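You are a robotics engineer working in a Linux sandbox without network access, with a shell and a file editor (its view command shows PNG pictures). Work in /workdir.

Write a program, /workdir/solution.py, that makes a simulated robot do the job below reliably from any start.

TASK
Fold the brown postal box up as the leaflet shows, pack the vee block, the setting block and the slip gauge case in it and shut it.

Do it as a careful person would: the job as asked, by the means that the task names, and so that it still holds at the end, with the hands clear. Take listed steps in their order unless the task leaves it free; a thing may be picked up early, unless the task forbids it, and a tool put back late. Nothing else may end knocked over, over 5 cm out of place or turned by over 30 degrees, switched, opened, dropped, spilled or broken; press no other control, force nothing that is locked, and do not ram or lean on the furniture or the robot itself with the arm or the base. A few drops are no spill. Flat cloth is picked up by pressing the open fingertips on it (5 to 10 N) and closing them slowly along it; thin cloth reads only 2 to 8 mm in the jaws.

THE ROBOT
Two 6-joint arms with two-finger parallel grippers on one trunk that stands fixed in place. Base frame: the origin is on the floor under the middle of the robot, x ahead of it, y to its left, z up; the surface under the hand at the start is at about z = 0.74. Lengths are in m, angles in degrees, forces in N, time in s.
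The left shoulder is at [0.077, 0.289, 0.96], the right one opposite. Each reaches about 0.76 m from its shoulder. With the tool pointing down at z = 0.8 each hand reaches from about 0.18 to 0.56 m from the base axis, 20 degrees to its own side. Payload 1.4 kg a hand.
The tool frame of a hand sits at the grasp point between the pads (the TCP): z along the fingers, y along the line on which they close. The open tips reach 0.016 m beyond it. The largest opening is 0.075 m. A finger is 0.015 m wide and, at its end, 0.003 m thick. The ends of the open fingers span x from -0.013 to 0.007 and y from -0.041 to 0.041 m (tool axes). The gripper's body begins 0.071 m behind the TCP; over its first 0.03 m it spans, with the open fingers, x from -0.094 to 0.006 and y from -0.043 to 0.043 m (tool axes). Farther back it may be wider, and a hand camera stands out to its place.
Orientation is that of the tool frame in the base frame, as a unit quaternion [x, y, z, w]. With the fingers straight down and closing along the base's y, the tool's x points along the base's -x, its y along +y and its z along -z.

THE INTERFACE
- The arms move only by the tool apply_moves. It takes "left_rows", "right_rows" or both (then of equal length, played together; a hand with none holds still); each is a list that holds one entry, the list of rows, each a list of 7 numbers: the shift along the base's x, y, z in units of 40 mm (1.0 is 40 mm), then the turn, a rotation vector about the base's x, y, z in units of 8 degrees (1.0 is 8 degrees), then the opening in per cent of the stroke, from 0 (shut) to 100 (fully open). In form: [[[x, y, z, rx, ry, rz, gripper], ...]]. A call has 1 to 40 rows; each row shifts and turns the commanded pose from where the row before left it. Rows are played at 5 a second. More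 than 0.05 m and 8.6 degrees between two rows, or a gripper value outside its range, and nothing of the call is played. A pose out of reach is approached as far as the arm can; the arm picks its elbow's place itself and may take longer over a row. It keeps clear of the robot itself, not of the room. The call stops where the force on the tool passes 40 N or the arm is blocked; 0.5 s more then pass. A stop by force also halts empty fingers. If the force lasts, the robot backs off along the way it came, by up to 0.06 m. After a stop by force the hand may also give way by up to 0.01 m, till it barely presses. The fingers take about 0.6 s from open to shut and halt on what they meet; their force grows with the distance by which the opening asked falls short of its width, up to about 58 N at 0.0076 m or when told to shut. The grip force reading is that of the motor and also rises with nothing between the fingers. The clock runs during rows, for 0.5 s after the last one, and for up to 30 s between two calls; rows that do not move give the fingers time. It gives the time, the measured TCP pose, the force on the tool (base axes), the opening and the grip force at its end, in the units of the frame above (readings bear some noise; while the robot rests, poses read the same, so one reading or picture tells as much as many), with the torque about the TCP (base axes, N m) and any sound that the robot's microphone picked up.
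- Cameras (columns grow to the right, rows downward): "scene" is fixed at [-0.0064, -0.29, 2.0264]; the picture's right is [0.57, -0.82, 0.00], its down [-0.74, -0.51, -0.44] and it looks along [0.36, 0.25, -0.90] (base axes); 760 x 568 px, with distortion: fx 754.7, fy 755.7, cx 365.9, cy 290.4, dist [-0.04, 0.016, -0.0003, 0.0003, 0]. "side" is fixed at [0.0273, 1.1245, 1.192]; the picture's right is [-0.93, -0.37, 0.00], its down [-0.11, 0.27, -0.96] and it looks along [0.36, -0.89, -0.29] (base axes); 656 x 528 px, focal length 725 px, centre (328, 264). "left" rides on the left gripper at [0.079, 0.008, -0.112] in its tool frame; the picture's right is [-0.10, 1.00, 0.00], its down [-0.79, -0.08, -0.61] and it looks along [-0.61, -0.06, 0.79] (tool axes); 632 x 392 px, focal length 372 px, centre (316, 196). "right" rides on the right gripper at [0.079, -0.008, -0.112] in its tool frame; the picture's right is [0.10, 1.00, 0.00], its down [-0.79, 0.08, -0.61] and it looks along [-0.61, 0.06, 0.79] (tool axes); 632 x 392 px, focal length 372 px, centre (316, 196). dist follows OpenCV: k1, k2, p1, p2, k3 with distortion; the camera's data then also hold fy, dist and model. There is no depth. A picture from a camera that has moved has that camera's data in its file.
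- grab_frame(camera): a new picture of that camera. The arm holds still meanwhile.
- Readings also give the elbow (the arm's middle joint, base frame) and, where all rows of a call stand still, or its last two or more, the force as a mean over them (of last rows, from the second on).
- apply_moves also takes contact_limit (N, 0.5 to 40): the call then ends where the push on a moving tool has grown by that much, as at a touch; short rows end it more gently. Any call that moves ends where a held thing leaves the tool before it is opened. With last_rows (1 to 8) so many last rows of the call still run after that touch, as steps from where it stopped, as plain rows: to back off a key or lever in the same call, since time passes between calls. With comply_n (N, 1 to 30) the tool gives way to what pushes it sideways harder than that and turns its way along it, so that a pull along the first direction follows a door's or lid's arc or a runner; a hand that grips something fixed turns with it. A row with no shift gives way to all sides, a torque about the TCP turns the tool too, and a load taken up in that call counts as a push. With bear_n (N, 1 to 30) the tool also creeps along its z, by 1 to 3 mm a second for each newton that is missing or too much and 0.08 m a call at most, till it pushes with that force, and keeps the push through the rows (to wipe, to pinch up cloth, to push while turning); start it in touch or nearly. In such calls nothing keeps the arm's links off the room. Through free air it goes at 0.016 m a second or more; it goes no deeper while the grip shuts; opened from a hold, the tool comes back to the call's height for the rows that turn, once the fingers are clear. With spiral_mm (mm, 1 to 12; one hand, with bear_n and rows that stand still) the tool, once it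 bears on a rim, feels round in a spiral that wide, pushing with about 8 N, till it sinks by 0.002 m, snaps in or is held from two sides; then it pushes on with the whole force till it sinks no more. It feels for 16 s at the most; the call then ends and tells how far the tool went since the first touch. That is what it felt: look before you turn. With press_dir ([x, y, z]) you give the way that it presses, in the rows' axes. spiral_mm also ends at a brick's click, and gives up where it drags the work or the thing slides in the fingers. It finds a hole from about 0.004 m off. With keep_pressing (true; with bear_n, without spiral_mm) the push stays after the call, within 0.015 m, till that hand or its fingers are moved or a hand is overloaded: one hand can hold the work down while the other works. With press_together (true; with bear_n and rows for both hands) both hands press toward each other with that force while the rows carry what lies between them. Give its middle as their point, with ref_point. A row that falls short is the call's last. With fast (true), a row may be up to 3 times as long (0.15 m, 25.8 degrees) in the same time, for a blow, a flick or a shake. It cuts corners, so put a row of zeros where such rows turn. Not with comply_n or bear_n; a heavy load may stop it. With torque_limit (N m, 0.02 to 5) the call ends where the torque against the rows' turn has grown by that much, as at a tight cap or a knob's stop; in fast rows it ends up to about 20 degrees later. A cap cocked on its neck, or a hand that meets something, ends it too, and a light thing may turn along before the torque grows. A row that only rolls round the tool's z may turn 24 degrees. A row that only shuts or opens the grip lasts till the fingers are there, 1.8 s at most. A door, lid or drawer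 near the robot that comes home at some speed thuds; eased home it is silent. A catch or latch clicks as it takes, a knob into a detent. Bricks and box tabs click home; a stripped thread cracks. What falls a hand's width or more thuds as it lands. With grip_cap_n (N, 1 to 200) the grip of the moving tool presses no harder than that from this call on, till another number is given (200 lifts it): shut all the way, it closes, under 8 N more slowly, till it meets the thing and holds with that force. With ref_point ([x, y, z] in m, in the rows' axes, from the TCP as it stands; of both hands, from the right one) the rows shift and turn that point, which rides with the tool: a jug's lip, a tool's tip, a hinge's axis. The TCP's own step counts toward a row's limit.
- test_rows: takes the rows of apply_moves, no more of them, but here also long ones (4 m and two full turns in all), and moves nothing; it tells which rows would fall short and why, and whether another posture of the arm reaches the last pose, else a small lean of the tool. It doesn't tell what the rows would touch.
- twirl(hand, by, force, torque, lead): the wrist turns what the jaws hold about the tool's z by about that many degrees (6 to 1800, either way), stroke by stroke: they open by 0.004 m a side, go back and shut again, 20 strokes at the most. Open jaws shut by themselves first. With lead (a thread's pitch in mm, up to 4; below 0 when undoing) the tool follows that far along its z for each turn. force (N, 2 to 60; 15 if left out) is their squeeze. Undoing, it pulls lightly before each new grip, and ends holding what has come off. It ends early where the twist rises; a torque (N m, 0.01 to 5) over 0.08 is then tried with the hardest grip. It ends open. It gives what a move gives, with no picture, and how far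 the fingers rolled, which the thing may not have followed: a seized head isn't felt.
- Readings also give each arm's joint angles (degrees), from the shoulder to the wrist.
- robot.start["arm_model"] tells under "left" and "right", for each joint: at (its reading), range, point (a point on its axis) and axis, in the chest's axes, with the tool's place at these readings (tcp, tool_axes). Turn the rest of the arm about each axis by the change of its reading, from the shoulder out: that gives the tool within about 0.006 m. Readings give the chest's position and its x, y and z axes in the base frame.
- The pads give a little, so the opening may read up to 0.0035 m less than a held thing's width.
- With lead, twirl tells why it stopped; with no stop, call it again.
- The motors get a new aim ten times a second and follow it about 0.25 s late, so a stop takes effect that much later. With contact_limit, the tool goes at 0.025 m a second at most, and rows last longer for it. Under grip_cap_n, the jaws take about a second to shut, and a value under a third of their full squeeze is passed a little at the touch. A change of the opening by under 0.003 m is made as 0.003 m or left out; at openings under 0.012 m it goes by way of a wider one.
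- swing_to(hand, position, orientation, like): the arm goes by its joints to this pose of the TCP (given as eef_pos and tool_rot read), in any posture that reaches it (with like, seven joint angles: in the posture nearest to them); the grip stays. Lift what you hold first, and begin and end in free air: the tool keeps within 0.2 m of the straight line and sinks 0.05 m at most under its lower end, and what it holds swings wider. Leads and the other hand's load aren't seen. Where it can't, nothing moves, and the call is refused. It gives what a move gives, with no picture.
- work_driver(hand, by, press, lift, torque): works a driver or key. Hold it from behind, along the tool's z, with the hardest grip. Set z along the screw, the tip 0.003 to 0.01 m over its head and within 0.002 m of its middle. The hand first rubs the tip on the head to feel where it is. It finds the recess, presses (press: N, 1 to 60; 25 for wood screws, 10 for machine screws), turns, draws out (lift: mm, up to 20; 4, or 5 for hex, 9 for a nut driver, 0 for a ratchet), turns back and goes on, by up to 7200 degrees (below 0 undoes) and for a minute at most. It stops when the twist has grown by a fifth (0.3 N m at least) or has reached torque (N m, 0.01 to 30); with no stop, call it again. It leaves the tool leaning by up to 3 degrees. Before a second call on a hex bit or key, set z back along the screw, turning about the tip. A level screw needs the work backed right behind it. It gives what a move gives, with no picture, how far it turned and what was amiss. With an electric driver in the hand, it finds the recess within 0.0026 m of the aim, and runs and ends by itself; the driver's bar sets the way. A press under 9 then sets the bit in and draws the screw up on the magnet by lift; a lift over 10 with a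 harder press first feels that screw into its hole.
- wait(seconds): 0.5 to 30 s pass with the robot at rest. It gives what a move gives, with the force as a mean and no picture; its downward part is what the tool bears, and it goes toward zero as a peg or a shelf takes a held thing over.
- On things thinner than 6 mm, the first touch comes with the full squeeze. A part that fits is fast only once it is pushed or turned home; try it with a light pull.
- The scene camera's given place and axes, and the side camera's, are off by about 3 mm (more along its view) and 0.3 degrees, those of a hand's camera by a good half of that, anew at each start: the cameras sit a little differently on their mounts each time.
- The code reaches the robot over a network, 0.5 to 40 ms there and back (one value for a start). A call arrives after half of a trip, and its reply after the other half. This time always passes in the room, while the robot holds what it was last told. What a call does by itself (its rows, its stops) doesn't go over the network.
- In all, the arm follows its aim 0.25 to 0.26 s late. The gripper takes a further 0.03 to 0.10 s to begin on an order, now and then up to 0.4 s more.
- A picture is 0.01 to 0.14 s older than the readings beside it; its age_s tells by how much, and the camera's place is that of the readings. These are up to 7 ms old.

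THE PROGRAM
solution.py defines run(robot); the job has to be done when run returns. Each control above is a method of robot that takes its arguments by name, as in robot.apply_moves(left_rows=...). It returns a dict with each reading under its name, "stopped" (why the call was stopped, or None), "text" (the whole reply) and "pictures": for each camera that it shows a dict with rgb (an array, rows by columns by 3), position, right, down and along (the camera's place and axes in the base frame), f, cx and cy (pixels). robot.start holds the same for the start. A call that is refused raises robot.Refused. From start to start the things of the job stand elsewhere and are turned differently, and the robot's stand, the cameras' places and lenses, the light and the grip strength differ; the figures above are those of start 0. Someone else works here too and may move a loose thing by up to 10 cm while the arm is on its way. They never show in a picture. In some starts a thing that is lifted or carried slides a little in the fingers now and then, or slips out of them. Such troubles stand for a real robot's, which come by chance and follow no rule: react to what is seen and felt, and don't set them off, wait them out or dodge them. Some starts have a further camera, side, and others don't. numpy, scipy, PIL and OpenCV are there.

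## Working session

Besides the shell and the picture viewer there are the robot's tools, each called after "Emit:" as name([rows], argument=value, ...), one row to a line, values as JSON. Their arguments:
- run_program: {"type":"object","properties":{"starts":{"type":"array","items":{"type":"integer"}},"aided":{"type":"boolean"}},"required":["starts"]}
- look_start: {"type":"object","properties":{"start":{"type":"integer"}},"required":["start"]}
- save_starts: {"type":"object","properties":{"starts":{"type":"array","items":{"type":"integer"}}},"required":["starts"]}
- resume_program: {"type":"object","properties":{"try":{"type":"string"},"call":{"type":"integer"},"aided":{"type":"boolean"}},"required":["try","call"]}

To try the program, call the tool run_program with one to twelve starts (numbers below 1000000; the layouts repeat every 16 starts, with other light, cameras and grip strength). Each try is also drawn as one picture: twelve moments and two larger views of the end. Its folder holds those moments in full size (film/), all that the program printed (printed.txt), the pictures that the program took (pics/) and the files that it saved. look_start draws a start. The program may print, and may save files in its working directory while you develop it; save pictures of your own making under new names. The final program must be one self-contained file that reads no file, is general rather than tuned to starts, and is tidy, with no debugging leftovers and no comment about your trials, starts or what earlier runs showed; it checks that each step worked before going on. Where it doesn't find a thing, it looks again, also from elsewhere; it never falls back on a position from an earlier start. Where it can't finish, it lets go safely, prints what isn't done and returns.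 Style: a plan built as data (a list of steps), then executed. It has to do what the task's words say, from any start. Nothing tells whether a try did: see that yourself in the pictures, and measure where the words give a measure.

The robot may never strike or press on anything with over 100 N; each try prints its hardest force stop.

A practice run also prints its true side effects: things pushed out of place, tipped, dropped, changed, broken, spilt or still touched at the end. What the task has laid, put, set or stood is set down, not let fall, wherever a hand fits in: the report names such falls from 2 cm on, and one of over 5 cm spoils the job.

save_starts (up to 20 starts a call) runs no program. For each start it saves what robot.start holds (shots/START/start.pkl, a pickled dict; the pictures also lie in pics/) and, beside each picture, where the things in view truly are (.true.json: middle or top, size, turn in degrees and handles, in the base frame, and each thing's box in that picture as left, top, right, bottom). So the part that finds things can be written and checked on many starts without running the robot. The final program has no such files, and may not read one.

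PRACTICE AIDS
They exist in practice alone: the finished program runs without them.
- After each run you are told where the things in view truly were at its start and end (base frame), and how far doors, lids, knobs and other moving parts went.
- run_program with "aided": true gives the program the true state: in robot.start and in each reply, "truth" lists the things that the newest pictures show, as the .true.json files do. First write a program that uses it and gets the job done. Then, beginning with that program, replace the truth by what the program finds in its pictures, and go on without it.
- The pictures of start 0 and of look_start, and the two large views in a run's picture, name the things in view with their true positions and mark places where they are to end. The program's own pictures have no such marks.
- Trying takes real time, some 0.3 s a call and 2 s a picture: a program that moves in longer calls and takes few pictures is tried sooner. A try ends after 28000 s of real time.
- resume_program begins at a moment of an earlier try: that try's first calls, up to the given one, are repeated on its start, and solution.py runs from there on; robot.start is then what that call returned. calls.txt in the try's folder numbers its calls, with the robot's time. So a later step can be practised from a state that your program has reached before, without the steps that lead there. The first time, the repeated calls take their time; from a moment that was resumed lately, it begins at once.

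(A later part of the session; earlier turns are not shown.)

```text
truly, at the end (base frame, m): brown postal box middle [0.396, 0.172, 0.741], turned -11.0 degrees; vee block middle [0.426, 0.144, 0.755], turned -4.0 degrees; brown postal box inside top [0.396, 0.173, 0.743], turned -11.0 degrees; setting block middle [0.374, 0.162, 0.753], turned 178.0 degrees; slip gauge case middle [0.401, 0.209, 0.754], turned -8.0 degrees; brown postal box left back ear middle [0.351, 0.25, 0.759], turned to 89.4 degrees (shut 90.0, open 0.0); brown postal box back wall middle [0.409, 0.243, 0.761], turned to 86.9 degrees (shut 90.0, open 0.0); brown postal box left lid wing middle [0.322, 0.191, 0.762], turned to 93.0 degrees (shut 90.0, open 0.0); brown postal box left side middle [0.317, 0.187, 0.761], turned to 92.0 degrees (shut 90.0, open 0.0); brown postal box lid middle [0.397, 0.179, 0.776], turned to 95.8 degrees (shut 90.0, open 0.0); brown postal box right back ear middle [0.467, 0.228, 0.76], turned to 89.2 degrees (shut 90.0, open 0.0); brown postal box left front ear middle [0.327, 0.115, 0.759], turned to 89.5 degrees (shut 90.0, open 0.0); brown postal box right lid wing middle [0.472, 0.163, 0.762], turned to 93.5 degrees (shut 90.0, open 0.0); brown postal box wall top middle [0.383, 0.104, 0.779], turned to 92.7 degrees (shut 90.0, open 0.0); brown postal box right side middle [0.476, 0.156, 0.761], turned to 89.8 degrees (shut 90.0, open 0.0); brown postal box lid flap middle [0.385, 0.112, 0.758], turned to 83.5 degrees (shut 90.0, open 0.0)
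truly, parts that move: brown postal box lid flap turns from 90 (shut) to 0 (open) degrees: -0 at the start, -1.5 to 108.3 on the way, 83.5 at the end; brown postal box right back ear turns from 90 (shut) to 0 (open) degrees: 0 at the start, -40.1 to 89.2 on the way, 89.2 at the end; brown postal box right side turns from 90 (shut) to 0 (open) degrees: 0 at the start, 0 to 148.6 on the way, 89.8 at the end; brown postal box lid turns from 90 (shut) to 0 (open) degrees: -0 at the start, -0.8 to 95.8 on the way, 95.8 at the end; brown postal box right lid wing turns from 90 (shut) to 0 (open) degrees: 0 at the start, 0 to 139.3 on the way, 93.5 at the end; brown postal box left lid wing turns from 90 (shut) to 0 (open) degrees: 0 at the start, 0 to 143.1 on the way, 93 at the end; brown postal box right front ear turns from 90 (shut) to 0 (open) degrees: -0 at the start, -38 to 93.2 on the way, 89.5 at the end; brown postal box back wall turns from 90 (shut) to 0 (open) degrees: -0 at the start, -0.1 to 90.7 on the way, 86.9 at the end

start 32177: the program ran to its end; ended at 1114 s after 509 calls; force stops 0; side effects: none; picture: runs/195_start32177/film.png
truly, at the start (base frame, m): brown postal box middle [0.343, 0.082, 0.741], turned 138.0 degrees; vee block middle [0.474, 0.008, 0.752], turned 50.0 degrees; brown postal box inside top [0.342, 0.08, 0.743], turned 138.0 degrees; setting block middle [0.447, -0.17, 0.75], turned 129.0 degrees; slip gauge case middle [0.571, -0.044, 0.751], turned 41.0 degrees; brown postal box right side middle [0.268, 0.149, 0.741], turned to 0.0 degrees (shut 90.0, open 0.0); brown postal box left lid wing middle [0.291, -0.112, 0.741], turned to 0.0 degrees (shut 90.0, open 0.0); brown postal box back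 wall middle [0.282, 0.014, 0.741], turned to -0.0 degrees (shut 90.0, open 0.0); brown postal box front wall middle [0.403, 0.149, 0.741], turned to -0.0 degrees (shut 90.0, open 0.0); brown postal box right back ear middle [0.208, 0.082, 0.741], turned to 0.0 degrees (shut 90.0, open 0.0); brown postal box right front ear middle [0.329, 0.217, 0.741], turned to 0.0 degrees (shut 90.0, open 0.0); brown postal box left back ear middle [0.358, -0.052, 0.741], turned to 0.0 degrees (shut 90.0, open 0.0); brown postal box wall top middle [0.418, 0.166, 0.741], turned to 0.0 degrees (shut 90.0, open 0.0); brown postal box left side middle [0.418, 0.014, 0.741], turned to 0.0 degrees (shut 90.0, open 0.0); brown postal box inner wall middle [0.433, 0.182, 0.741], turned to 0.0 degrees (shut 90.0, open 0.0); brown postal box left front ear middle [0.479, 0.083, 0.741], turned to 0.0 degrees (shut 90.0, open 0.0)
truly, at the end (base frame, m): brown postal box middle [0.396, 0.065, 0.741], turned -14.0 degrees; vee block middle [0.426, 0.031, 0.755], turned 77.0 degrees; brown postal box inside top [0.396, 0.066, 0.743], turned -14.0 degrees; setting block middle [0.36, 0.045, 0.753], turned 166.0 degrees; slip gauge case middle [0.404, 0.098, 0.754], turned -13.0 degrees; brown postal box left back ear middle [0.354, 0.145, 0.759], turned to 89.4 degrees (shut 90.0, open 0.0); box leaflet middle [0.606, 0.417, 0.873], turned -43.0 degrees; brown postal box back wall middle [0.412, 0.135, 0.761], turned to 86.9 degrees (shut 90.0, open 0.0); brown postal box left lid wing middle [0.322, 0.087, 0.762], turned to 92.6 degrees (shut 90.0, open 0.0); brown postal box left side middle [0.317, 0.084, 0.761], turned to 92.0 degrees (shut 90.0, open 0.0); brown postal box wall top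 middle [0.379, -0.002, 0.779], turned to 90.5 degrees (shut 90.0, open 0.0); brown postal box front wall middle [0.379, -0.005, 0.761], turned to 89.2 degrees (shut 90.0, open 0.0); brown postal box right back ear middle [0.469, 0.117, 0.76], turned to 89.3 degrees (shut 90.0, open 0.0); brown postal box lid middle [0.397, 0.071, 0.776], turned to 95.8 degrees (shut 90.0, open 0.0); brown postal box left front ear middle [0.324, 0.012, 0.759], turned to 89.5 degrees (shut 90.0, open 0.0); brown postal box inner wall middle [0.38, 0.002, 0.761], turned to 88.4 degrees (shut 90.0, open 0.0)
truly, parts that move: brown postal box right side turns from 90 (shut) to 0 (open) degrees: 0 at the start, 0 to 150.6 on the way, 90.6 at the end; brown postal box left lid wing turns from 90 (shut) to 0 (open) degrees: 0 at the start, -0.1 to 138.1 on the way, 92.6 at the end; brown postal box back wall turns from 90 (shut) to 0 (open) degrees: -0 at the start, -0.3 to 90.7 on the way, 86.9 at the end; brown postal box front wall turns from 90 (shut) to 0 (open) degrees: -0 at the start, -0 to 90.7 on the way, 89.2 at the end; brown postal box right back ear turns from 90 (shut) to 0 (open) degrees: 0 at the start, -36.7 to 89.3 on the way, 89.3 at the end; brown postal box right front ear turns from 90 (shut) to 0 (open) degrees: 0 at the start, -35.4 to 90 on the way, 89.5 at the end; brown postal box left back ear turns from 90 (shut) to 0 (open) degrees: 0 at the start, -73.6 to 89.4 on the way, 89.4 at the end; brown postal box wall top turns from 90 (shut) to 0 (open) degrees: 0 at the start, 0 to 98 on the way, 90.5 at the end
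```

```bash
cd /workdir && diff solution.py dev/old/run195/solution.py && echo same && wc -l solution.py dev/*.py && ls runs/195_start32090 runs/195_start32108 && cat runs/195_start32108/printed.txt | tail -30 && cat runs/195_start32090/printed.txt | tail -30
```

```text
same
  2358 solution.py
    14 dev/brief.py
     9 dev/build.py
    28 dev/camposes.py
   186 dev/core.py
    32 dev/dragx.py
     4 dev/ed.py
    38 dev/ev.py
    31 dev/ev2.py
    15 dev/ev3.py
    28 dev/evcal.py
    28 dev/evcol.py
    30 dev/evitems.py
    10 dev/evshow.py
    25 dev/evsteel.py
    24 dev/evtip.py
    14 dev/feas.py
     8 dev/film.py
   213 dev/finding.py
    14 dev/first.py
    27 dev/fuzz.py
    23 dev/half.py
    49 dev/ident.py
    40 dev/ident2.py
     6 dev/jam.py
   596 dev/job.py
    14 dev/lids.py
    14 dev/liftmap.py
    26 dev/liftx.py
    14 dev/maps.py
    52 dev/mock.py
   179 dev/model.py
    18 dev/mont.py
   397 dev/motion.py
   414 dev/moves.py
    24 dev/reinspect.py
    10 dev/replay.py
    63 dev/shape.py
    12 dev/showfound.py
    13 dev/showitems.py
    15 dev/showpacked.py
    12 dev/shuts.py
    11 dev/sides.py
    12 dev/sides2.py
    43 dev/sim2d.py
     7 dev/spare.py
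    47 dev/state.py
    18 dev/stats.py
    15 dev/tab.py
    32 dev/tipx.py
    11 dev/top.py
   312 dev/vision.py
     8 dev/vs.py
   132 dev/xp.py
  5775 total
runs/195_start32090:
calls.txt
film
film.png
pics
printed.txt
solution.py

runs/195_start32108:
calls.txt
film
film.png
pics
printed.txt
solution.py
not done: shut the lid
bring the vee block within reach: the vee block is out of reach
bring the vee block within reach: the vee block is out of reach
bring the vee block within reach: the vee block is out of reach
bring the vee block within reach: the vee block is out of reach
bring the vee block within reach: the vee block is out of reach
bring the vee block within reach: the vee block is out of reach
bring the vee block within reach: the vee block is out of reach
pack the vee block: the vee block is out of reach
pack the vee block: the vee block is out of reach
pack the vee block: the vee block is out of reach
pack the vee block: the vee block is out of reach
pack the vee block: the vee block is out of reach
pack the vee block: the vee block is out of reach
pack the vee block: the vee block is out of reach
pack the vee block: the vee block is out of reach
pack the vee block: the vee block is out of reach
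pack the vee block: the vee block is out of reach
pack the vee block: the vee block is out of reach
pack the vee block: the vee block is out of reach
pack the vee block: the vee block is out of reach
pack the vee block: the vee block is out of reach
not done: pack the vee block
not done: pack the setting block
not done: pack the slip gauge case
not done: shut the lid
```

View /workdir/runs/195_start32108/film.png

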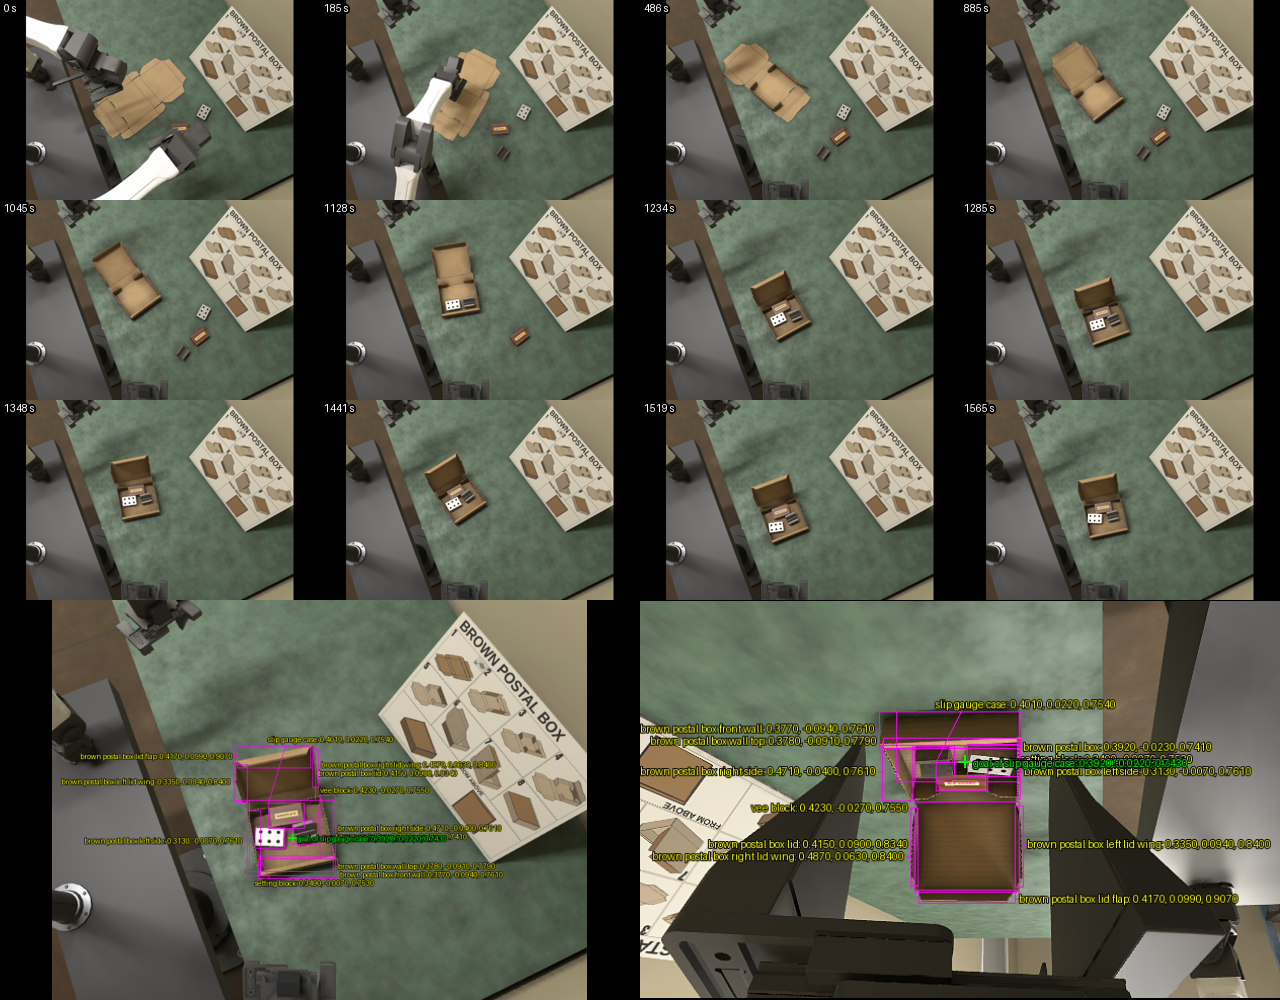

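```bash
cd /workdir && cat dev/job.py
```

```text
from moves import *

SPOT = np.array([0.40, 0.07])
NOWHERE = (np.inf, np.inf)
ELBOW_ROOM = 0.34
SIDE_YAWS = (-55, 125)
PACKING_YAW = -14
HANDY = (0.52, -0.12, 0.4)
SEARCH = [(0.55, -0.2), (0.6, 0.05), (0.4, -0.3), (0.7, -0.3), (0.4, 0.1), (0.45, 0.35)]


def cheapest(cost, places, count):
    """The indices of so many cheap places, not too near each other."""
    for _ in range(count):
        i = cost.argmin()
        yield i
        cost = cost + 4 * np.exp(-np.square(places - places[i]).sum(1) / 3)
        cost[i] = np.inf


class Packer(Body):
    """Keeps track of the box and the items, and brings them where the hands can work on them."""

    def __init__(self, robot):
        super().__init__(robot)
        self.leaflet, self.places, self.ready, self.attempts = None, {}, False, Counter()
        self.shapes, self.handled, self.doubted = {name: [item] for name, item in ITEMS.items()}, None, NOWHERE

    def item(self, name):
        """An item in the shape that it most likely shows: flat, or on edge after a fall."""
        return self.shapes[name][0]

    def pose(self):
        return self.world.x[self.world.at['box']].copy()

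    def loose(self):
        return [name for name in ITEMS if self.places[name][3] == 0]

    def packed(self, name):
        """Whether an item lies flat in its own place in the box, clear of where the wings and the flap go."""
        corners = put(relative(frame_at(*self.places[name]), self.world.box()), ITEMS[name].corners())[:, :2]
        return block_gaps(np.array(ITEMS[name].cell), 1000 * corners).max() == 0 and not self.item(name).on_edge()

    def gaze(self, hand, place, roll=0, distance=0.3):
        here = relative((np.eye(3), np.zeros(3)), self.world.box())
        options = gazes(np.r_[place, TABLE_Z], distance, roll)
        choice = self.choose([(cost, [key.within(here)]) for cost, (key,) in options], hands=[hand])
        if choice.room > 0:
            self.travel(hand, options[choice.index][1][0])
        return self.view(hand)

    def search(self, place):
        hand = 'left' if place[1] > 0.06 else 'right'
        self.park(other(hand))
        return self.gaze(hand, place, 30 * ((self.failures + 1) % 3 - 1))

    def survey(self):
        """Find the table, the leaflet, the blank and the items, and learn the arms' errors from views of the blank."""
        views = [self.view('scene', self.robot.start)] if self.reply is self.robot.start else []
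        for hand in sorted(HANDS, key=lambda hand: -abs(self.measured(hand).tip[1])):
            self.park(hand)
        views += [self.view(camera) for camera in ('scene', *HANDS)]
        for view in views[-2:]:
            self.world.fit_mount(view)
        self.map_room(views)
        places = iter(SEARCH)
        while (pose := find_blank(views, self.world.table)) is None:
            if (place := next(places, None)) is None:
                raise Trouble('the blank is not in sight')
            views.insert(0, self.search(place))
        self.world.reset(self.world.at['box'], pose, [0.008, 0.008, rad(3)])
        self.world.fit(views[-3:-2])
        self.park_both()
        for hand in HANDS:
            for roll in (-50, 50, 0):
                views.append(self.gaze(hand, self.pose()[:2], roll))
                self.world.fit(views[-1:])
            self.park(hand)
        self.map_room(views)
        self.inspect(self.state(), self.state())
        self.locate(*ITEMS)
        self.ready = True

    def map_room(self, views):
        for view in views:
            self.world.aim(view)
        self.world.table = find_table(views)
        self.bounds = outline([*self.world.table, *[foot + ELBOW_ROOM * Rz(a)[:2, 0] for foot in self.feet() for a in range(0, 360, 30)]])
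        self.leaflet = find_leaflet(views, self.world.table)
        self.avoid(self.places)

    def avoid(self, names):
        """Keep the arms off the leaflet and these items."""
        self.blocks = {name: (*frame_at(*self.places[name]), self.item(name).bounds()) for name in names}
        if self.leaflet:
            self.blocks['leaflet'] = self.leaflet

    def hide_leaflet(self, view):
        if self.leaflet:
            corners = block_corners(*self.leaflet)
            view.hide(np.linspace(corners[:, None], corners, 17).reshape(-1, 3))

    def spot_items(self, view):
        """Note where the view shows items, on the table or in the box, and tell which it shows."""
        def allowed(place):
            if self.leaflet:
                R, t, bounds = self.leaflet
                if block_gaps(bounds, (np.linspace([*place, TABLE_Z], [*place, 1], 12) - t) @ R).min() < 0.025:
                    return False
            return inside(self.world.table, place) > 0 or level(place)

        def level(place):
            return CARD * (inside(HULLS[0], relative(frame_at(*place, 0), self.world.box())[1][:2]) > 0)
        self.hide_leaflet(view)
        found = find_items(view, self.shapes, allowed, level, self.places)
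        for name, (place, item) in found.items():
            self.places[name] = place
            self.shapes[name].sort(key=lambda shape: shape != item)
        return set(found)

    def locate(self, *names):
        self.park_both()
        seen = self.spot_items(self.view('scene'))
        for place in [self.places[name][:2] for name in names if name in self.places and name not in seen] + SEARCH:
            if seen >= set(names):
                break
            seen |= self.spot_items(self.search(place))
        self.avoid(self.places)
        self.park_both()
        if not seen >= set(names):
            raise Trouble(f'the {(set(names) - seen).pop()} is not in sight')

    def park_both(self):
        for hand in HANDS:
            self.park(hand)

    def box_view(self, camera):
        view = self.view(camera)
        for name, place in self.places.items():
            view.hide(put(frame_at(*place), 1.2 * self.item(name).corners()))
        self.hide_leaflet(view)
        return view

    def measure(self, before, after, lost):
        self.park_both()
        views = [self.box_view(camera) for camera in CAMERAS]
        state = measure_box(views, self.world.table, before, after, lost)
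        self.world.doubt(state, 0.003, np.where(state != before, 5, 1)[3:])
        if self.world.fit(views, 0.08 + lost * min(0.04 * (self.failures + 1), 0.16)):
            return True
        self.world.doubt(np.r_[(state if lost else after)[:3], before[3:]], 0.003, 5)
        return False

    def level(self):
        """Press the empty tray down, in case it has come to rest on its lid. Tells whether that was done."""
        ways = levels(self.world.angles())
        if 20 < self.world.angles()['back'] < 70 and len(self.loose()) == len(ITEMS):
            choice = self.choose(ways)
            if choice.room > 0:
                self.travel(choice.hand, ways[choice.index][1][0].within(self.world.box()))
                self.perform(choice.hand, ways[choice.index][1])
                return True
        return False

    def inspect(self, before, after):
        """Measure the box after work that was to take it from one state to another."""
        for lost in (False, True):
            if self.measure(before, after, lost) or (self.level() and self.measure(before, after, lost)):
                return
        raise Trouble('the box does not look as it should')

    def sight_box(self, hand):
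        """Look from close by, and check that the box is still where it was."""
        self.world.doubt(self.state(), 0.002, 2)
        if not self.world.fit([self.box_view(hand)], 0.12 + 0.05 * self.failures):
            raise Trouble('the box has been moved')

    def sight_item(self, hand, name):
        """Look from close by, and check that an item still lies as it did. A doubted place that was found again stands."""
        was, shape = self.places[name], self.item(name)
        confirmed, self.doubted = math.dist(was[:2], self.doubted) < 0.01, tuple(was[:2])
        seen = name in self.spot_items(self.view(hand))
        if self.item(name) != shape:
            if confirmed:
                self.shapes[name].remove(shape)
            raise Trouble(f'the {name} lies on another face')
        now = self.places[name]
        now[2] -= shape.period() * round((now[2] - was[2]) / shape.period())
        if not seen or math.dist(now[:2], was[:2]) > (0.035 if self.failures else 0.02) or abs(now[2] - was[2]) > rad(12):
            if not confirmed:
                raise Trouble(f'the {name} has been moved')
            self.places[name] = was
        self.doubted = NOWHERE

    def gripped(self, hand):
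        least, most = self.item(self.handled).span()
        if not least < self.arms[hand].opening < most:
            raise Trouble(f'the {self.handled} is not in the fingers')
        self.laden = self.laden or self.wanted(hand)

    def set_down(self, hand):
        self.gripped(hand)
        self.laden, self.shapes[self.handled] = None, [ITEMS[self.handled]]

    def work(self, ways, choice, item=None, outcome=None):
        """Hold the box if the choice asks for it, look, and do the thing; `ways` gives the options for the state as known."""
        if choice.room <= 0:
            raise Trouble('the hands have no room')
        hand, idle = choice.hand, other(choice.hand)
        if choice.hold:
            self.travel(idle, choice.hold[0].within(self.world.box()))
            self.perform(idle, choice.hold[1:])
        self.travel(hand, ways()[choice.index][1][0].within(self.world.box()))
        if item:
            self.sight_item(hand, item)
        else:
            self.sight_box(hand)
        self.handled = item
        self.perform(hand, ways()[choice.index][1])
        self.handled = None
        if outcome is not None:
            self.world.x[:len(outcome)] = outcome
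        self.park(hand)
        self.perform(idle, choice.hold[-2::-1])
        self.park(idle)

    def let_go(self):
        """Put back what is held, and take both hands clear. An item that was being handled may have tipped."""
        if name := self.handled:
            self.shapes[name], self.handled = [ITEMS[name], ITEMS[name].tipped()], None
        for hand in [hand for hand in (self.mover, other(self.mover)) if self.arms[hand].key is not LOOKOUTS[hand]]:
            if self.laden and self.arms[hand].opening > 0.012:
                here, taken = self.measured(hand), self.laden
                with suppress(Trouble):
                    self.follow(hand, [taken._replace(tip=np.r_[key.tip[:2], taken.tip[2] + 0.055], R=key.R) for key in (here, taken)])
                with suppress(Trouble):
                    q = self.joints(hand, [self.measured(hand).but(shift=-depth * UP) for depth in range(0, 70, 4)])[0]
                    self.play(hand, [(angles, 0) for angles in q], contact_limit=8)
            self.laden = None
            with suppress(Trouble):
                here = self.measured(hand).but(min(1000 * self.arms[hand].opening + 14, 75), pause=3)
                self.follow(hand, [here, here.but(back=30, shift=25 * UP)])
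            with suppress(Trouble):
                self.park(hand)
        self.park_both()

    def state(self, pose=None, **creases):
        angles = {**self.world.angles(), **creases}
        return np.r_[self.pose() if pose is None else pose, rad([angles[name] for name in CREASES])]

    def strain(self, poses):
        """How badly places suit the box: by overhang, and by nearness to the chest, the items and the leaflet."""
        def at(points):
            turned = (points[:, 0] + 1j * points[:, 1]) * np.exp(1j * poses[:, 2:])
            return np.stack([turned.real + poses[:, :1], turned.imag + poses[:, 1:2], points[:, 2] + 0 * turned.real], -1)
        corners = at(np.vstack(slabs((0, 0, 0), self.world.angles())))
        base, ears = (inside(self.world.table, at(SLABS[0] * scale)[..., :2]).min(1) for scale in (1, [1.3, 1.7, 1]))
        cost = 30 * ramp(base, 0.015, -0.07) + 6 * ramp(ears, 0.025, -0.06) + 20 * ramp(block_gaps(CHEST, corners).min(1), 0.005, 0)
        placed = fold(self.world.angles())
        edges = at(np.array([put(placed[NAMES[i]], point) for i, point in zip(EDGE_PANEL[::4], EDGE_POINT[::4])]) + TABLE_Z * UP)
        for name in self.loose():
            cost += 3 * ramp(np.linalg.norm(edges[..., :2] - self.places[name][:2], axis=-1).min(1), 0.085, 0.06)
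        if self.leaflet:
            R, t, bounds = self.leaflet
            gap = block_gaps(bounds, (edges - t) @ R).min(1)
            cost += 3 * ramp(gap, 0.06, 0.025) + 30 * ramp(gap, 0.025, 0)
        return cost

    def station(self, yaws, judge, heeded=ITEMS):
        """Bring the box where `judge` finds the hands room, turned near one of these yaws. Returns the choice there."""
        for moves in range(5):
            now, angles = self.pose(), self.world.angles()
            handles = [name for name in ('side-', 'side+') if angles[name] > 40] or [
                name for name in CREASES if 'ear' in name and angles[name] > 45]
            turn = min((rad(yaw) - wrap(now[2] - rad(45)) - rad(45) for yaw in yaws), key=abs) if handles else 0
            far = abs(turn) > rad(95)
            goal = now[2] + (turn / 2 if far else turn)
            poses = np.vstack([now, list(product(SPOT[0] + np.arange(-4, 9, 2) / 100, SPOT[1] + np.arange(-14, 13, 2) / 100,
                                                 goal + rad(np.arange(-32, 33, 8) if handles else [0])))])
            scale = np.array([0.02, 0.04, rad(7)])
            cost = np.abs((poses - [*SPOT, goal]) / scale).sum(1) + np.maximum(self.strain(poses), self.strain((poses + now) / 2))
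            cost[0] += 99 if far else -3 - 3 * moves
            tried = []
            for i in cheapest(cost, poses / scale, 10):
                self.avoid(heeded if i == 0 else ())
                choice = judge(frame_at(*poses[i]))
                worth = choice.merit + (0 if i else 3 + 5 * moves)
                tried.append((worth - cost[i] / 2, i, choice))
                if far or worth >= 100:
                    break
            _, i, choice = max(tried)
            self.avoid(self.places)
            if i == 0:
                return choice
            self.move_box(poses[i], handles)
        raise Trouble('the box finds no place to be worked on')

    def move_box(self, goal, handles):
        """Slide the box to a goal, or as far towards it as a hand can."""
        def by_grip(goal):
            return slides(self.world.angles(), handles, self.pose(), goal)

        def by_touch(goal):
            return draws(1000 * relative(frame_at(*goal), self.world.box())[1])
        now = self.pose()
        self.clear(np.linspace(now, goal, 12))
        self.avoid(self.loose())
        load = {name: relative(frame_at(*place), self.world.box()) for name, place in self.places.items() if place[3]}
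        grips, touches = [(by_grip, goal), (by_grip, (now + goal) / 2)], [(by_touch, np.r_[goal[:2], now[2]])]
        for how, goal in grips * bool(handles) + touches * (not load):
            choice = self.choose(how(goal))
            if choice.room > 0:
                break
        before, after = self.state(), self.state(goal)
        self.work(partial(how, goal), choice, outcome=after)
        for name, (R, t) in load.items():
            self.places[name] = np.r_[put(self.world.box(), t)[:2], goal[2] + unspin(R)[2], CARD]
        self.avoid(self.places)
        self.inspect(before, after)

    def distances(self, sweep, points, names=NAMES):
        """How far points on the table are from the box at any of these places."""
        placed = fold({**self.world.angles(), **ajar(0)})
        points = np.insert(points, 2, TABLE_Z, -1)
        return np.min([panel_gaps(placed, (points - t) @ R, names) for R, t in (frame_at(*pose) for pose in sweep)], axis=0)

    def clear(self, sweep):
        """Set aside the items that the box would come near."""
        later = [(*SPOT, yaw) for yaw in rad(np.arange(-60, 31, 15))]

        def gap(name, poses):
            return self.distances(poses, block_corners(*self.blocks[name])[:, :2]).min()
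        for moved in range(8):
            self.locate(*self.loose())
            near = [name for name in self.loose() if gap(name, sweep[2:]) < min(0.03 - 0.003 * moved, gap(name, sweep[:1]))]
            if not near:
                return
            try:
                self.set_aside(min(near, key=lambda name: self.places[name][1]), sweep, later, 9)
            except Trouble:
                self.let_go()
        raise Trouble('the items stay in the way')

    def burdens(self, name, points, sweep, later, need):
        """How badly places suit an item, and at what height it has to be carried to each."""
        start = self.places[name][:2]
        others = np.array([place[:2] for key, place in self.places.items() if key != name])
        between = np.linspace(start + 0 * points, points, 9)[1:]
        passing = np.linalg.norm(between[..., None, :] - others, axis=-1).min(-1)
        crossing, by_lid = (self.distances([self.pose()], between, names).min(0) for names in (NAMES, ['back', 'lid']))
        way, edge = np.linalg.norm(points - start, axis=1), inside(self.world.table, points)
        left, right = cdist(self.feet(), points)
        reach = right - 0.3 * np.maximum(right - left, 0)
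        cost = (need * ramp(reach, 0.49, 0.78) + 99 * ramp(reach, 0.66, 0.8) + 6 * ramp(edge, 0.075, 0.04) + 99 * (edge < 0.045)
                + 45 * ramp(self.distances(sweep, points), 0.09, 0) + 12 * ramp(self.distances(later, points), 0.1, 0)
                + 30 * ramp(passing[-1], 0.1, 0.04) + 4 * ramp(passing.min(0), 0.08, 0.05) + 10 * ramp(crossing, 0.03, 0)
                + 99 * ramp(by_lid, 0.045, 0.02) * (self.world.angles()['back'] > 7) + way / 0.08 + 2 * self.failures * ramp(way, 0.06, 0))
        if self.leaflet:
            R, t, bounds = self.leaflet
            above = np.concatenate([np.insert(between, 2, TABLE_Z + height, -1) for height in (0, 0.12)])
            cost += 40 * ramp(block_gaps(bounds, (above - t) @ R).min(0), 0.1, 0.02)
        return cost, np.select([crossing < 0.03, passing.min(0) < 0.078], [48, 33], 8)

    def shifts(self, name, *wishes):
        """Better places for an item, the best first, each with the ways to carry it there, or else to push it."""
        def local(pose):
            return relative(frame_at(*pose), self.world.box())

        def by_grip(goal, rise):
            return hands_over(self.item(name), local(self.places[name]), local(goal), rise, (0, -18, 18))

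        def by_push(turn, stroke, foot):
            return nudges(self.item(name), local(self.places[name]), turn, stroke, deg(bearing(place[:2] - foot) - place[2]))
        place, grid = self.places[name], GROUND[::4, 60::4].reshape(-1, 3)[:, :2]
        feet = sorted(self.feet(), key=partial(math.dist, place[:2] - [0, 0.1]))
        for foot in feet:
            points = grid[np.abs(np.linalg.norm(grid - foot, axis=1) - 0.47) < 0.18]
            cost, rise = self.burdens(name, points, *wishes)
            for i, towards in product(cheapest(cost, points / 0.03, 8), (self.feet()[1], foot)):
                if cost[i] < 99:
                    yield points[i], partial(by_grip, (*points[i], bearing(points[i] - towards)), rise[i])
        turns, strokes = np.array([(0, 0), *product(range(0, 360, 15), (35, 70, 110))]).T
        points = place[:2] + np.c_[np.cos(place[2] + rad(turns)), np.sin(place[2] + rad(turns))] * strokes[:, None] / 1000
        cost, rise = self.burdens(name, points, *wishes)
        gain = (cost[0] - cost) * (rise < 40) * (1 - 0.5 * np.abs(np.sin(rad(2 * turns))))
        for i, foot in product(np.argsort(-gain)[:np.sum(gain > 0)], feet):
            if cdist([points[i], place[:2] - 0.035 * unit(points[i] - place[:2])], [foot]).max() < 0.75:
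                yield points[i], partial(by_push, turns[i], strokes[i], foot)

    def set_aside(self, name, sweep, later, need):
        """Lay an item flat, clear of the box's sweeps and of the other items, and within easy reach as far as there is need."""
        self.avoid(set(self.places) - {name})
        for goal, ways in self.shifts(name, sweep, later, need):
            choice = self.choose(ways(), touch=())
            if choice.room >= 2:
                self.work(ways, choice, name)
                self.places[name][:2] = goal
                return self.inspect(self.state(), self.state())
        raise Trouble(f'the {name} is out of reach')


class Survey(NamedTuple):
    what: str
    leaves: dict = {}
    relies: tuple = ()
    tries: int = 3
    vital: bool = True

    def done(self, packer):
        return packer.ready

    def do(self, packer):
        packer.survey()


class Fold(NamedTuple):
    """Work on creases: how, with the box turned how, held where, the angles that it leaves, and those that it must."""
    what: str
    ways: Callable
    yaws: tuple
    pin: Callable
    leaves: dict
    needs: Callable
    lying: dict = {}
    relies: tuple = ()
    tries: int = 8
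    vital: bool = True

    def done(self, packer):
        return self.needs(packer.world.angles())

    def do(self, packer):
        def ways():
            return self.ways(packer.world.angles())
        holds = self.pin and self.pin()
        choice = packer.station(self.yaws, lambda frame: packer.choose(ways(), holds, frame=frame, angles=self.lying))
        before, after = packer.state(), packer.state(**self.leaves)
        packer.work(ways, choice, outcome=after)
        packer.inspect(before, after)


class Lock(Fold):
    def done(self, packer):
        return packer.attempts[self.what] >= (1 if packer.heard.count('click') >= 2 else 4) and super().done(packer)


class Fetch(NamedTuple):
    what: str
    name: str
    leaves: dict = {}
    relies: tuple = ()
    tries: int = 8
    vital: bool = False

    def done(self, packer):
        return math.dist(packer.places[self.name][:2], packer.feet()[1]) < 0.685

    def do(self, packer):
        packer.locate(self.name)
        packer.set_aside(self.name, [packer.pose()], [(*SPOT, rad(PACKING_YAW))], 45)
        packer.locate(self.name)


class Pack(NamedTuple):
    what: str
    name: str
    leaves: dict = {}
    relies: tuple = ()
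    tries: int = 14
    vital: bool = True

    def done(self, packer):
        return packer.packed(self.name)

    def do(self, packer):
        def ways():
            return packs(ITEMS[self.name], relative(frame_at(*packer.places[self.name]), packer.world.box()))

        def judge(frame):
            return min(packer.choose(options, frame=frame, angles=ajar(0), touch=touch) for options, touch in (
                (shuts(packer.world.angles()), NAMES), (packs(ITEMS['slip gauge case'], relative(frame_at(*HANDY), frame)), ())))
        if len(packer.loose()) == len(ITEMS) and not packer.failures:
            packer.station([PACKING_YAW], judge, ())
        packer.locate(self.name)
        for heeded in (ITEMS, packer.loose()):
            packer.avoid(set(heeded) - {self.name})
            choice = packer.choose(ways(), touch=() if self.name in packer.loose() else NAMES)
            if choice.room >= 3 and not packer.item(self.name).on_edge():
                break
        else:
            return packer.set_aside(self.name, [packer.pose()], [packer.pose()], 45)
        packer.work(ways, choice, self.name)
        packer.places[self.name] = np.r_[put(packer.world.box(), ITEMS[self.name].slot())[:2], packer.pose()[2], CARD]
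        packer.inspect(packer.state(), packer.state())
        packer.locate(self.name)


def lift_step(ear, **how):
    side, (u, v) = PANELS[ear][0], np.sign(HINGES[ear][0][:2])
    pin = partial(pins, u * np.r_[30, 60, 100], -v * np.r_[20, 55, 95], (97 * u, -50 * v), 20)
    return Fold(f'lift the {ear}', partial(lifts, ear), SIDE_YAWS, pin, {ear: 66}, lambda a: a[ear] > 45 or a[side] > 35, **how)


def side_steps(ear, spare):
    """Raise a side by an ear. If that won't rise, the spare ear is lifted as a handle by which to turn the blank."""
    side, (u, v) = PANELS[ear][0], np.sign(HINGES[ear][0][:2])
    ears = [name for name in CREASES if PANELS[name][0] == side]
    lift = lift_step(ear, relies=[lift_step(spare, tries=4, vital=False)], tries=12)
    haul = Fold(f'haul the {side} up', partial(hauls, ear), SIDE_YAWS, partial(pins, (0, -40 * u), (-50, 0, 50), (-40 * u, 60 * v), 22),
                {ear: -7, side: 53}, lambda a: a[side] > 35 and a[ear] < 15, relies=[lift], vital=False)
    return [
        lift, haul,
        Fold(f'fold the {side} over', partial(rakes, side, 38, 44, 145), SIDE_YAWS, None,
             {side: 72}, lambda a: a[side] > 62, relies=[haul]),
        Fold(f'crease the {side}', partial(rakes, side, 38, 58, 175), SIDE_YAWS, None,
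             {side: 89, **dict.fromkeys(ears, -25)}, lambda a: a[side] > 84, relies=[haul])]


def ear_step(ear, yaw):
    u, v = np.sign(HINGES[ear][0][:2])
    pin = partial(pins, -u * np.r_[0, 25, 50], -v * np.r_[35, 10, -15], (0, 0), 12)
    return Fold(f'turn the {ear} in', partial(crimps, ear), (yaw,), pin, {ear: 87}, lambda a: a[ear] > 79)


def tuck_step(what, lever, **how):
    pin = partial(pins, (-20, 0, 20), (40, 60, 88), (0, 25), 16)
    return Fold(what, partial(tucks, lever), (15,), pin, TRAY, lambda a: a['front'] > 80, TRAY, EARS, **how)


PIN_BACK = partial(pins, (-20, 0, 20), (15, 30, 45), (0, 25), 16)
PIN_FRONT = partial(pins, (-30, 0, 30), (-35, -10), (0, -10), 14)
EARS = [ear_step('back ear-', -24), ear_step('back ear+', -24), ear_step('front ear-', 24), ear_step('front ear+', 24)]
SQUARE = [Fold(f'square the {side} up', partial(squares, side), (15,), None, {side: 88}, lambda a, side=side: a[side] > 85,
               tries=4, vital=False) for side in ('side-', 'side+')]
FRONT = [
    Fold('bend the front up', partial(rocks, 'front', 50), (15,), None, {'front': 15}, lambda a: a['front'] > 7),
    Fold('raise the front', raises, (15,), PIN_BACK, wall(47, 3, 0), lambda a: a['front'] > 30),
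    *SQUARE,
    Fold('bend its top over', bends, (15,), PIN_BACK, wall(50, 54, 24), lambda a: a['top'] + a['inner'] > 60,
         wall(90, 90, 90), SQUARE),
    tuck_step('roll the inner wall over', 27, tries=1, vital=False),
    tuck_step('if it jams, roll it from near its crease', 20, tries=3, vital=False),
    tuck_step('if it still jams, roll it from in between', 24)]
LID = [
    *[Fold(f'turn the {wing} in', partial(rolls, wing), (20,), PIN_FRONT, {wing: 68}, lambda a, wing=wing: a[wing] > 45, ajar(0))
      for wing in ('wing-', 'wing+')],
    Fold('turn the flap in', partial(rolls, 'flap'), (15,), None, {'flap': 63, 'back': 33, 'lid': 1}, lambda a: a['flap'] > 52, ajar(0)),
    *[Fold(f'crease the {wing}', partial(rakes, wing, 30, 43, 175), (15,), None, {wing: 94}, lambda a, wing=wing: a[wing] > 86, ajar(0))
      for wing in ('wing-', 'wing+')]]
PLAN = [
    Survey('find the blank and the items'),
    *side_steps('back ear-', 'front ear+'),
    *side_steps('front ear+', 'back ear-'),
    *EARS,
    *FRONT,
    Lock('press its tabs home', presses, (15,), None, TRAY, lambda a: a['front'] > 80, relies=FRONT),
    *[Fetch(f'bring the {name} within reach', name) for name in ITEMS],
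    Fold('bend the back up', partial(rocks, 'back', 60), (15,), None, {'back': 20}, lambda a: a['back'] > 7),
    Fold('raise the back and the lid', hoists, (18,), PIN_FRONT, {'back': 42, 'lid': 4}, lambda a: a['back'] + a['lid'] > 30),
    *LID,
    *[Pack(f'pack the {name}', name) for name in ITEMS],
    Fold('shut the lid', shuts, (PACKING_YAW,), None, {'back': 87, 'lid': 96, 'flap': 84},
         lambda a: a['back'] > 78 and a['back'] + a['lid'] > 171, ajar(0), LID),
]


def attempt(packer, step):
    troubles = Trouble, packer.robot.Refused
    packer.failures = packer.attempts[step.what]
    packer.attempts[step.what] += 1
    before = {name: packer.world.angles()[name] for name in step.leaves}
    try:
        step.do(packer)
    except troubles as trouble:
        print(f'{step.what}: {trouble}')
        with suppress(*troubles):
            packer.let_go()
            if packer.ready:
                packer.inspect(packer.state(**before), packer.state(**step.leaves))


def execute(packer, plan):
    """Do each step until it is seen to be done; before a new try, mend what it relies on. Returns the steps that are left."""
    for i, step in enumerate(plan):
        while not step.done(packer) and packer.attempts[step.what] < step.tries:
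            if packer.attempts[step.what]:
                execute(packer, step.relies)
            attempt(packer, step)
        if step.vital and not step.done(packer):
            return plan[i:]
    return []


def run(robot):
    for step in execute(Packer(robot), PLAN):
        print('not done:', step.what)
```

```bash
cd /workdir && sed -n 440,560p runs/195_start32108/calls.txt | cut -c1-200; ls runs/195_start32108/pics | tail -130 | grep png | tr '\n' ' '
```

```text
440 1027.9 s apply_moves
441 1027.9 s grab_frame
442 1028.0 s grab_frame
443 1028.0 s grab_frame
444 1034.2 s apply_moves
445 1040.3 s apply_moves
446 1043.3 s apply_moves
447 1043.3 s grab_frame
448 1043.4 s grab_frame
449 1043.4 s grab_frame
450 1045.5 s grab_frame
451 1049.6 s apply_moves
452 1049.7 s grab_frame
453 1054.4 s apply_moves
454 1058.3 s apply_moves
455 1061.1 s apply_moves
456 1061.1 s grab_frame
457 1061.2 s grab_frame
458 1061.2 s grab_frame
459 1063.4 s grab_frame
460 1066.5 s apply_moves
461 1066.5 s grab_frame
462 1067.9 s apply_moves
463 1069.7 s apply_moves
464 1070.6 s apply_moves
465 1071.5 s apply_moves
466 1074.7 s apply_moves
467 1076.2 s apply_moves
468 1077.1 s apply_moves
469 1079.7 s apply_moves
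470 1080.6 s apply_moves
471 1084.0 s apply_moves
472 1086.3 s apply_moves
473 1089.0 s apply_moves
474 1092.4 s apply_moves
475 1092.4 s grab_frame
476 1092.5 s grab_frame
477 1092.6 s grab_frame
478 1093.5 s grab_frame
479 1094.0 s grab_frame
480 1097.1 s apply_moves
481 1097.1 s grab_frame
482 1098.2 s apply_moves
483 1101.1 s apply_moves
484 1102.2 s apply_moves
485 1103.2 s apply_moves
486 1106.5 s apply_moves
487 1108.0 s apply_moves
488 1109.0 s apply_moves
489 1112.3 s apply_moves
490 1113.3 s apply_moves
491 1116.6 s apply_moves
492 1117.5 s apply_moves
493 1118.5 s apply_moves
494 1120.8 s apply_moves
495 1123.5 s apply_moves
496 1126.9 s apply_moves
497 1126.9 s grab_frame
498 1127.0 s grab_frame
499 1127.0 s grab_frame
500 1127.9 s grab_frame
501 1128.5 s grab_frame
502 1131.3 s apply_moves
503 1131.3 s grab_frame
504 1132.2 s apply_moves
505 1135.1 s apply_moves
506 1136.0 s apply_moves
507 1137.0 s apply_moves
508 1140.3 s apply_moves
509 1141.8 s apply_moves
510 1145.6 s apply_moves
511 1148.9 s apply_moves
512 1151.3 s apply_moves
513 1154.0 s apply_moves
514 1157.6 s apply_moves
515 1157.6 s grab_frame
516 1157.7 s grab_frame
517 1157.8 s grab_frame
518 1158.7 s grab_frame
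519 1162.0 s apply_moves
520 1162.0 s grab_frame
521 1170.8 s apply_moves
522 1179.3 s apply_moves
523 1183.9 s apply_moves
524 1186.8 s apply_moves
525 1186.9 s grab_frame
526 1186.9 s grab_frame
527 1187.0 s grab_frame
528 1190.3 s grab_frame
529 1193.9 s apply_moves
530 1193.9 s grab_frame
531 1197.9 s apply_moves
532 1202.2 s apply_moves
533 1205.0 s apply_moves
534 1205.0 s grab_frame
535 1205.1 s grab_frame
536 1205.1 s grab_frame
537 1209.4 s apply_moves
538 1209.4 s grab_frame
539 1218.2 s apply_moves
540 1227.2 s apply_moves
541 1230.5 s apply_moves
542 1233.5 s apply_moves
543 1233.5 s grab_frame
544 1233.6 s grab_frame
545 1233.7 s grab_frame
546 1236.9 s grab_frame
547 1241.0 s apply_moves
548 1241.0 s grab_frame
549 1245.5 s apply_moves
550 1249.5 s apply_moves
551 1252.4 s apply_moves
552 1252.4 s grab_frame
553 1252.5 s grab_frame
554 1252.5 s grab_frame
555 1256.7 s apply_moves
556 1256.7 s grab_frame
557 1265.5 s apply_moves
558 1274.0 s apply_moves
559 1277.4 s apply_moves
560 1280.3 s apply_moves
581_left.png 582_right.png 583_scene.png 585_right.png 589_scene.png 590_left.png 591_right.png 593_left.png 598_scene.png 599_left.png 600_right.png 601_scene.png 603_right.png 607_scene.png 608_left.png 609_right.png 611_left.png 616_scene.png 617_left.png 618_right.png 619_scene.png 621_right.png 625_scene.png 626_left.png 627_right.png 629_left.png 634_scene.png 635_left.png 636_right.png 637_scene.png 639_right.png 643_scene.png 644_left.png 645_right.png 647_left.png 652_scene.png 653_left.png 654_right.png 655_scene.png 657_right.png 661_scene.png 662_left.png 663_right.png 665_left.png 673_scene.png 674_left.png 675_right.png 676_scene.png 678_right.png 682_scene.png 683_left.png 684_right.png 686_left.png 691_scene.png 692_left.png 693_right.png 694_scene.png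 696_right.png 700_scene.png 701_left.png 702_right.png 704_left.png 709_scene.png 710_left.png 711_right.png 
```

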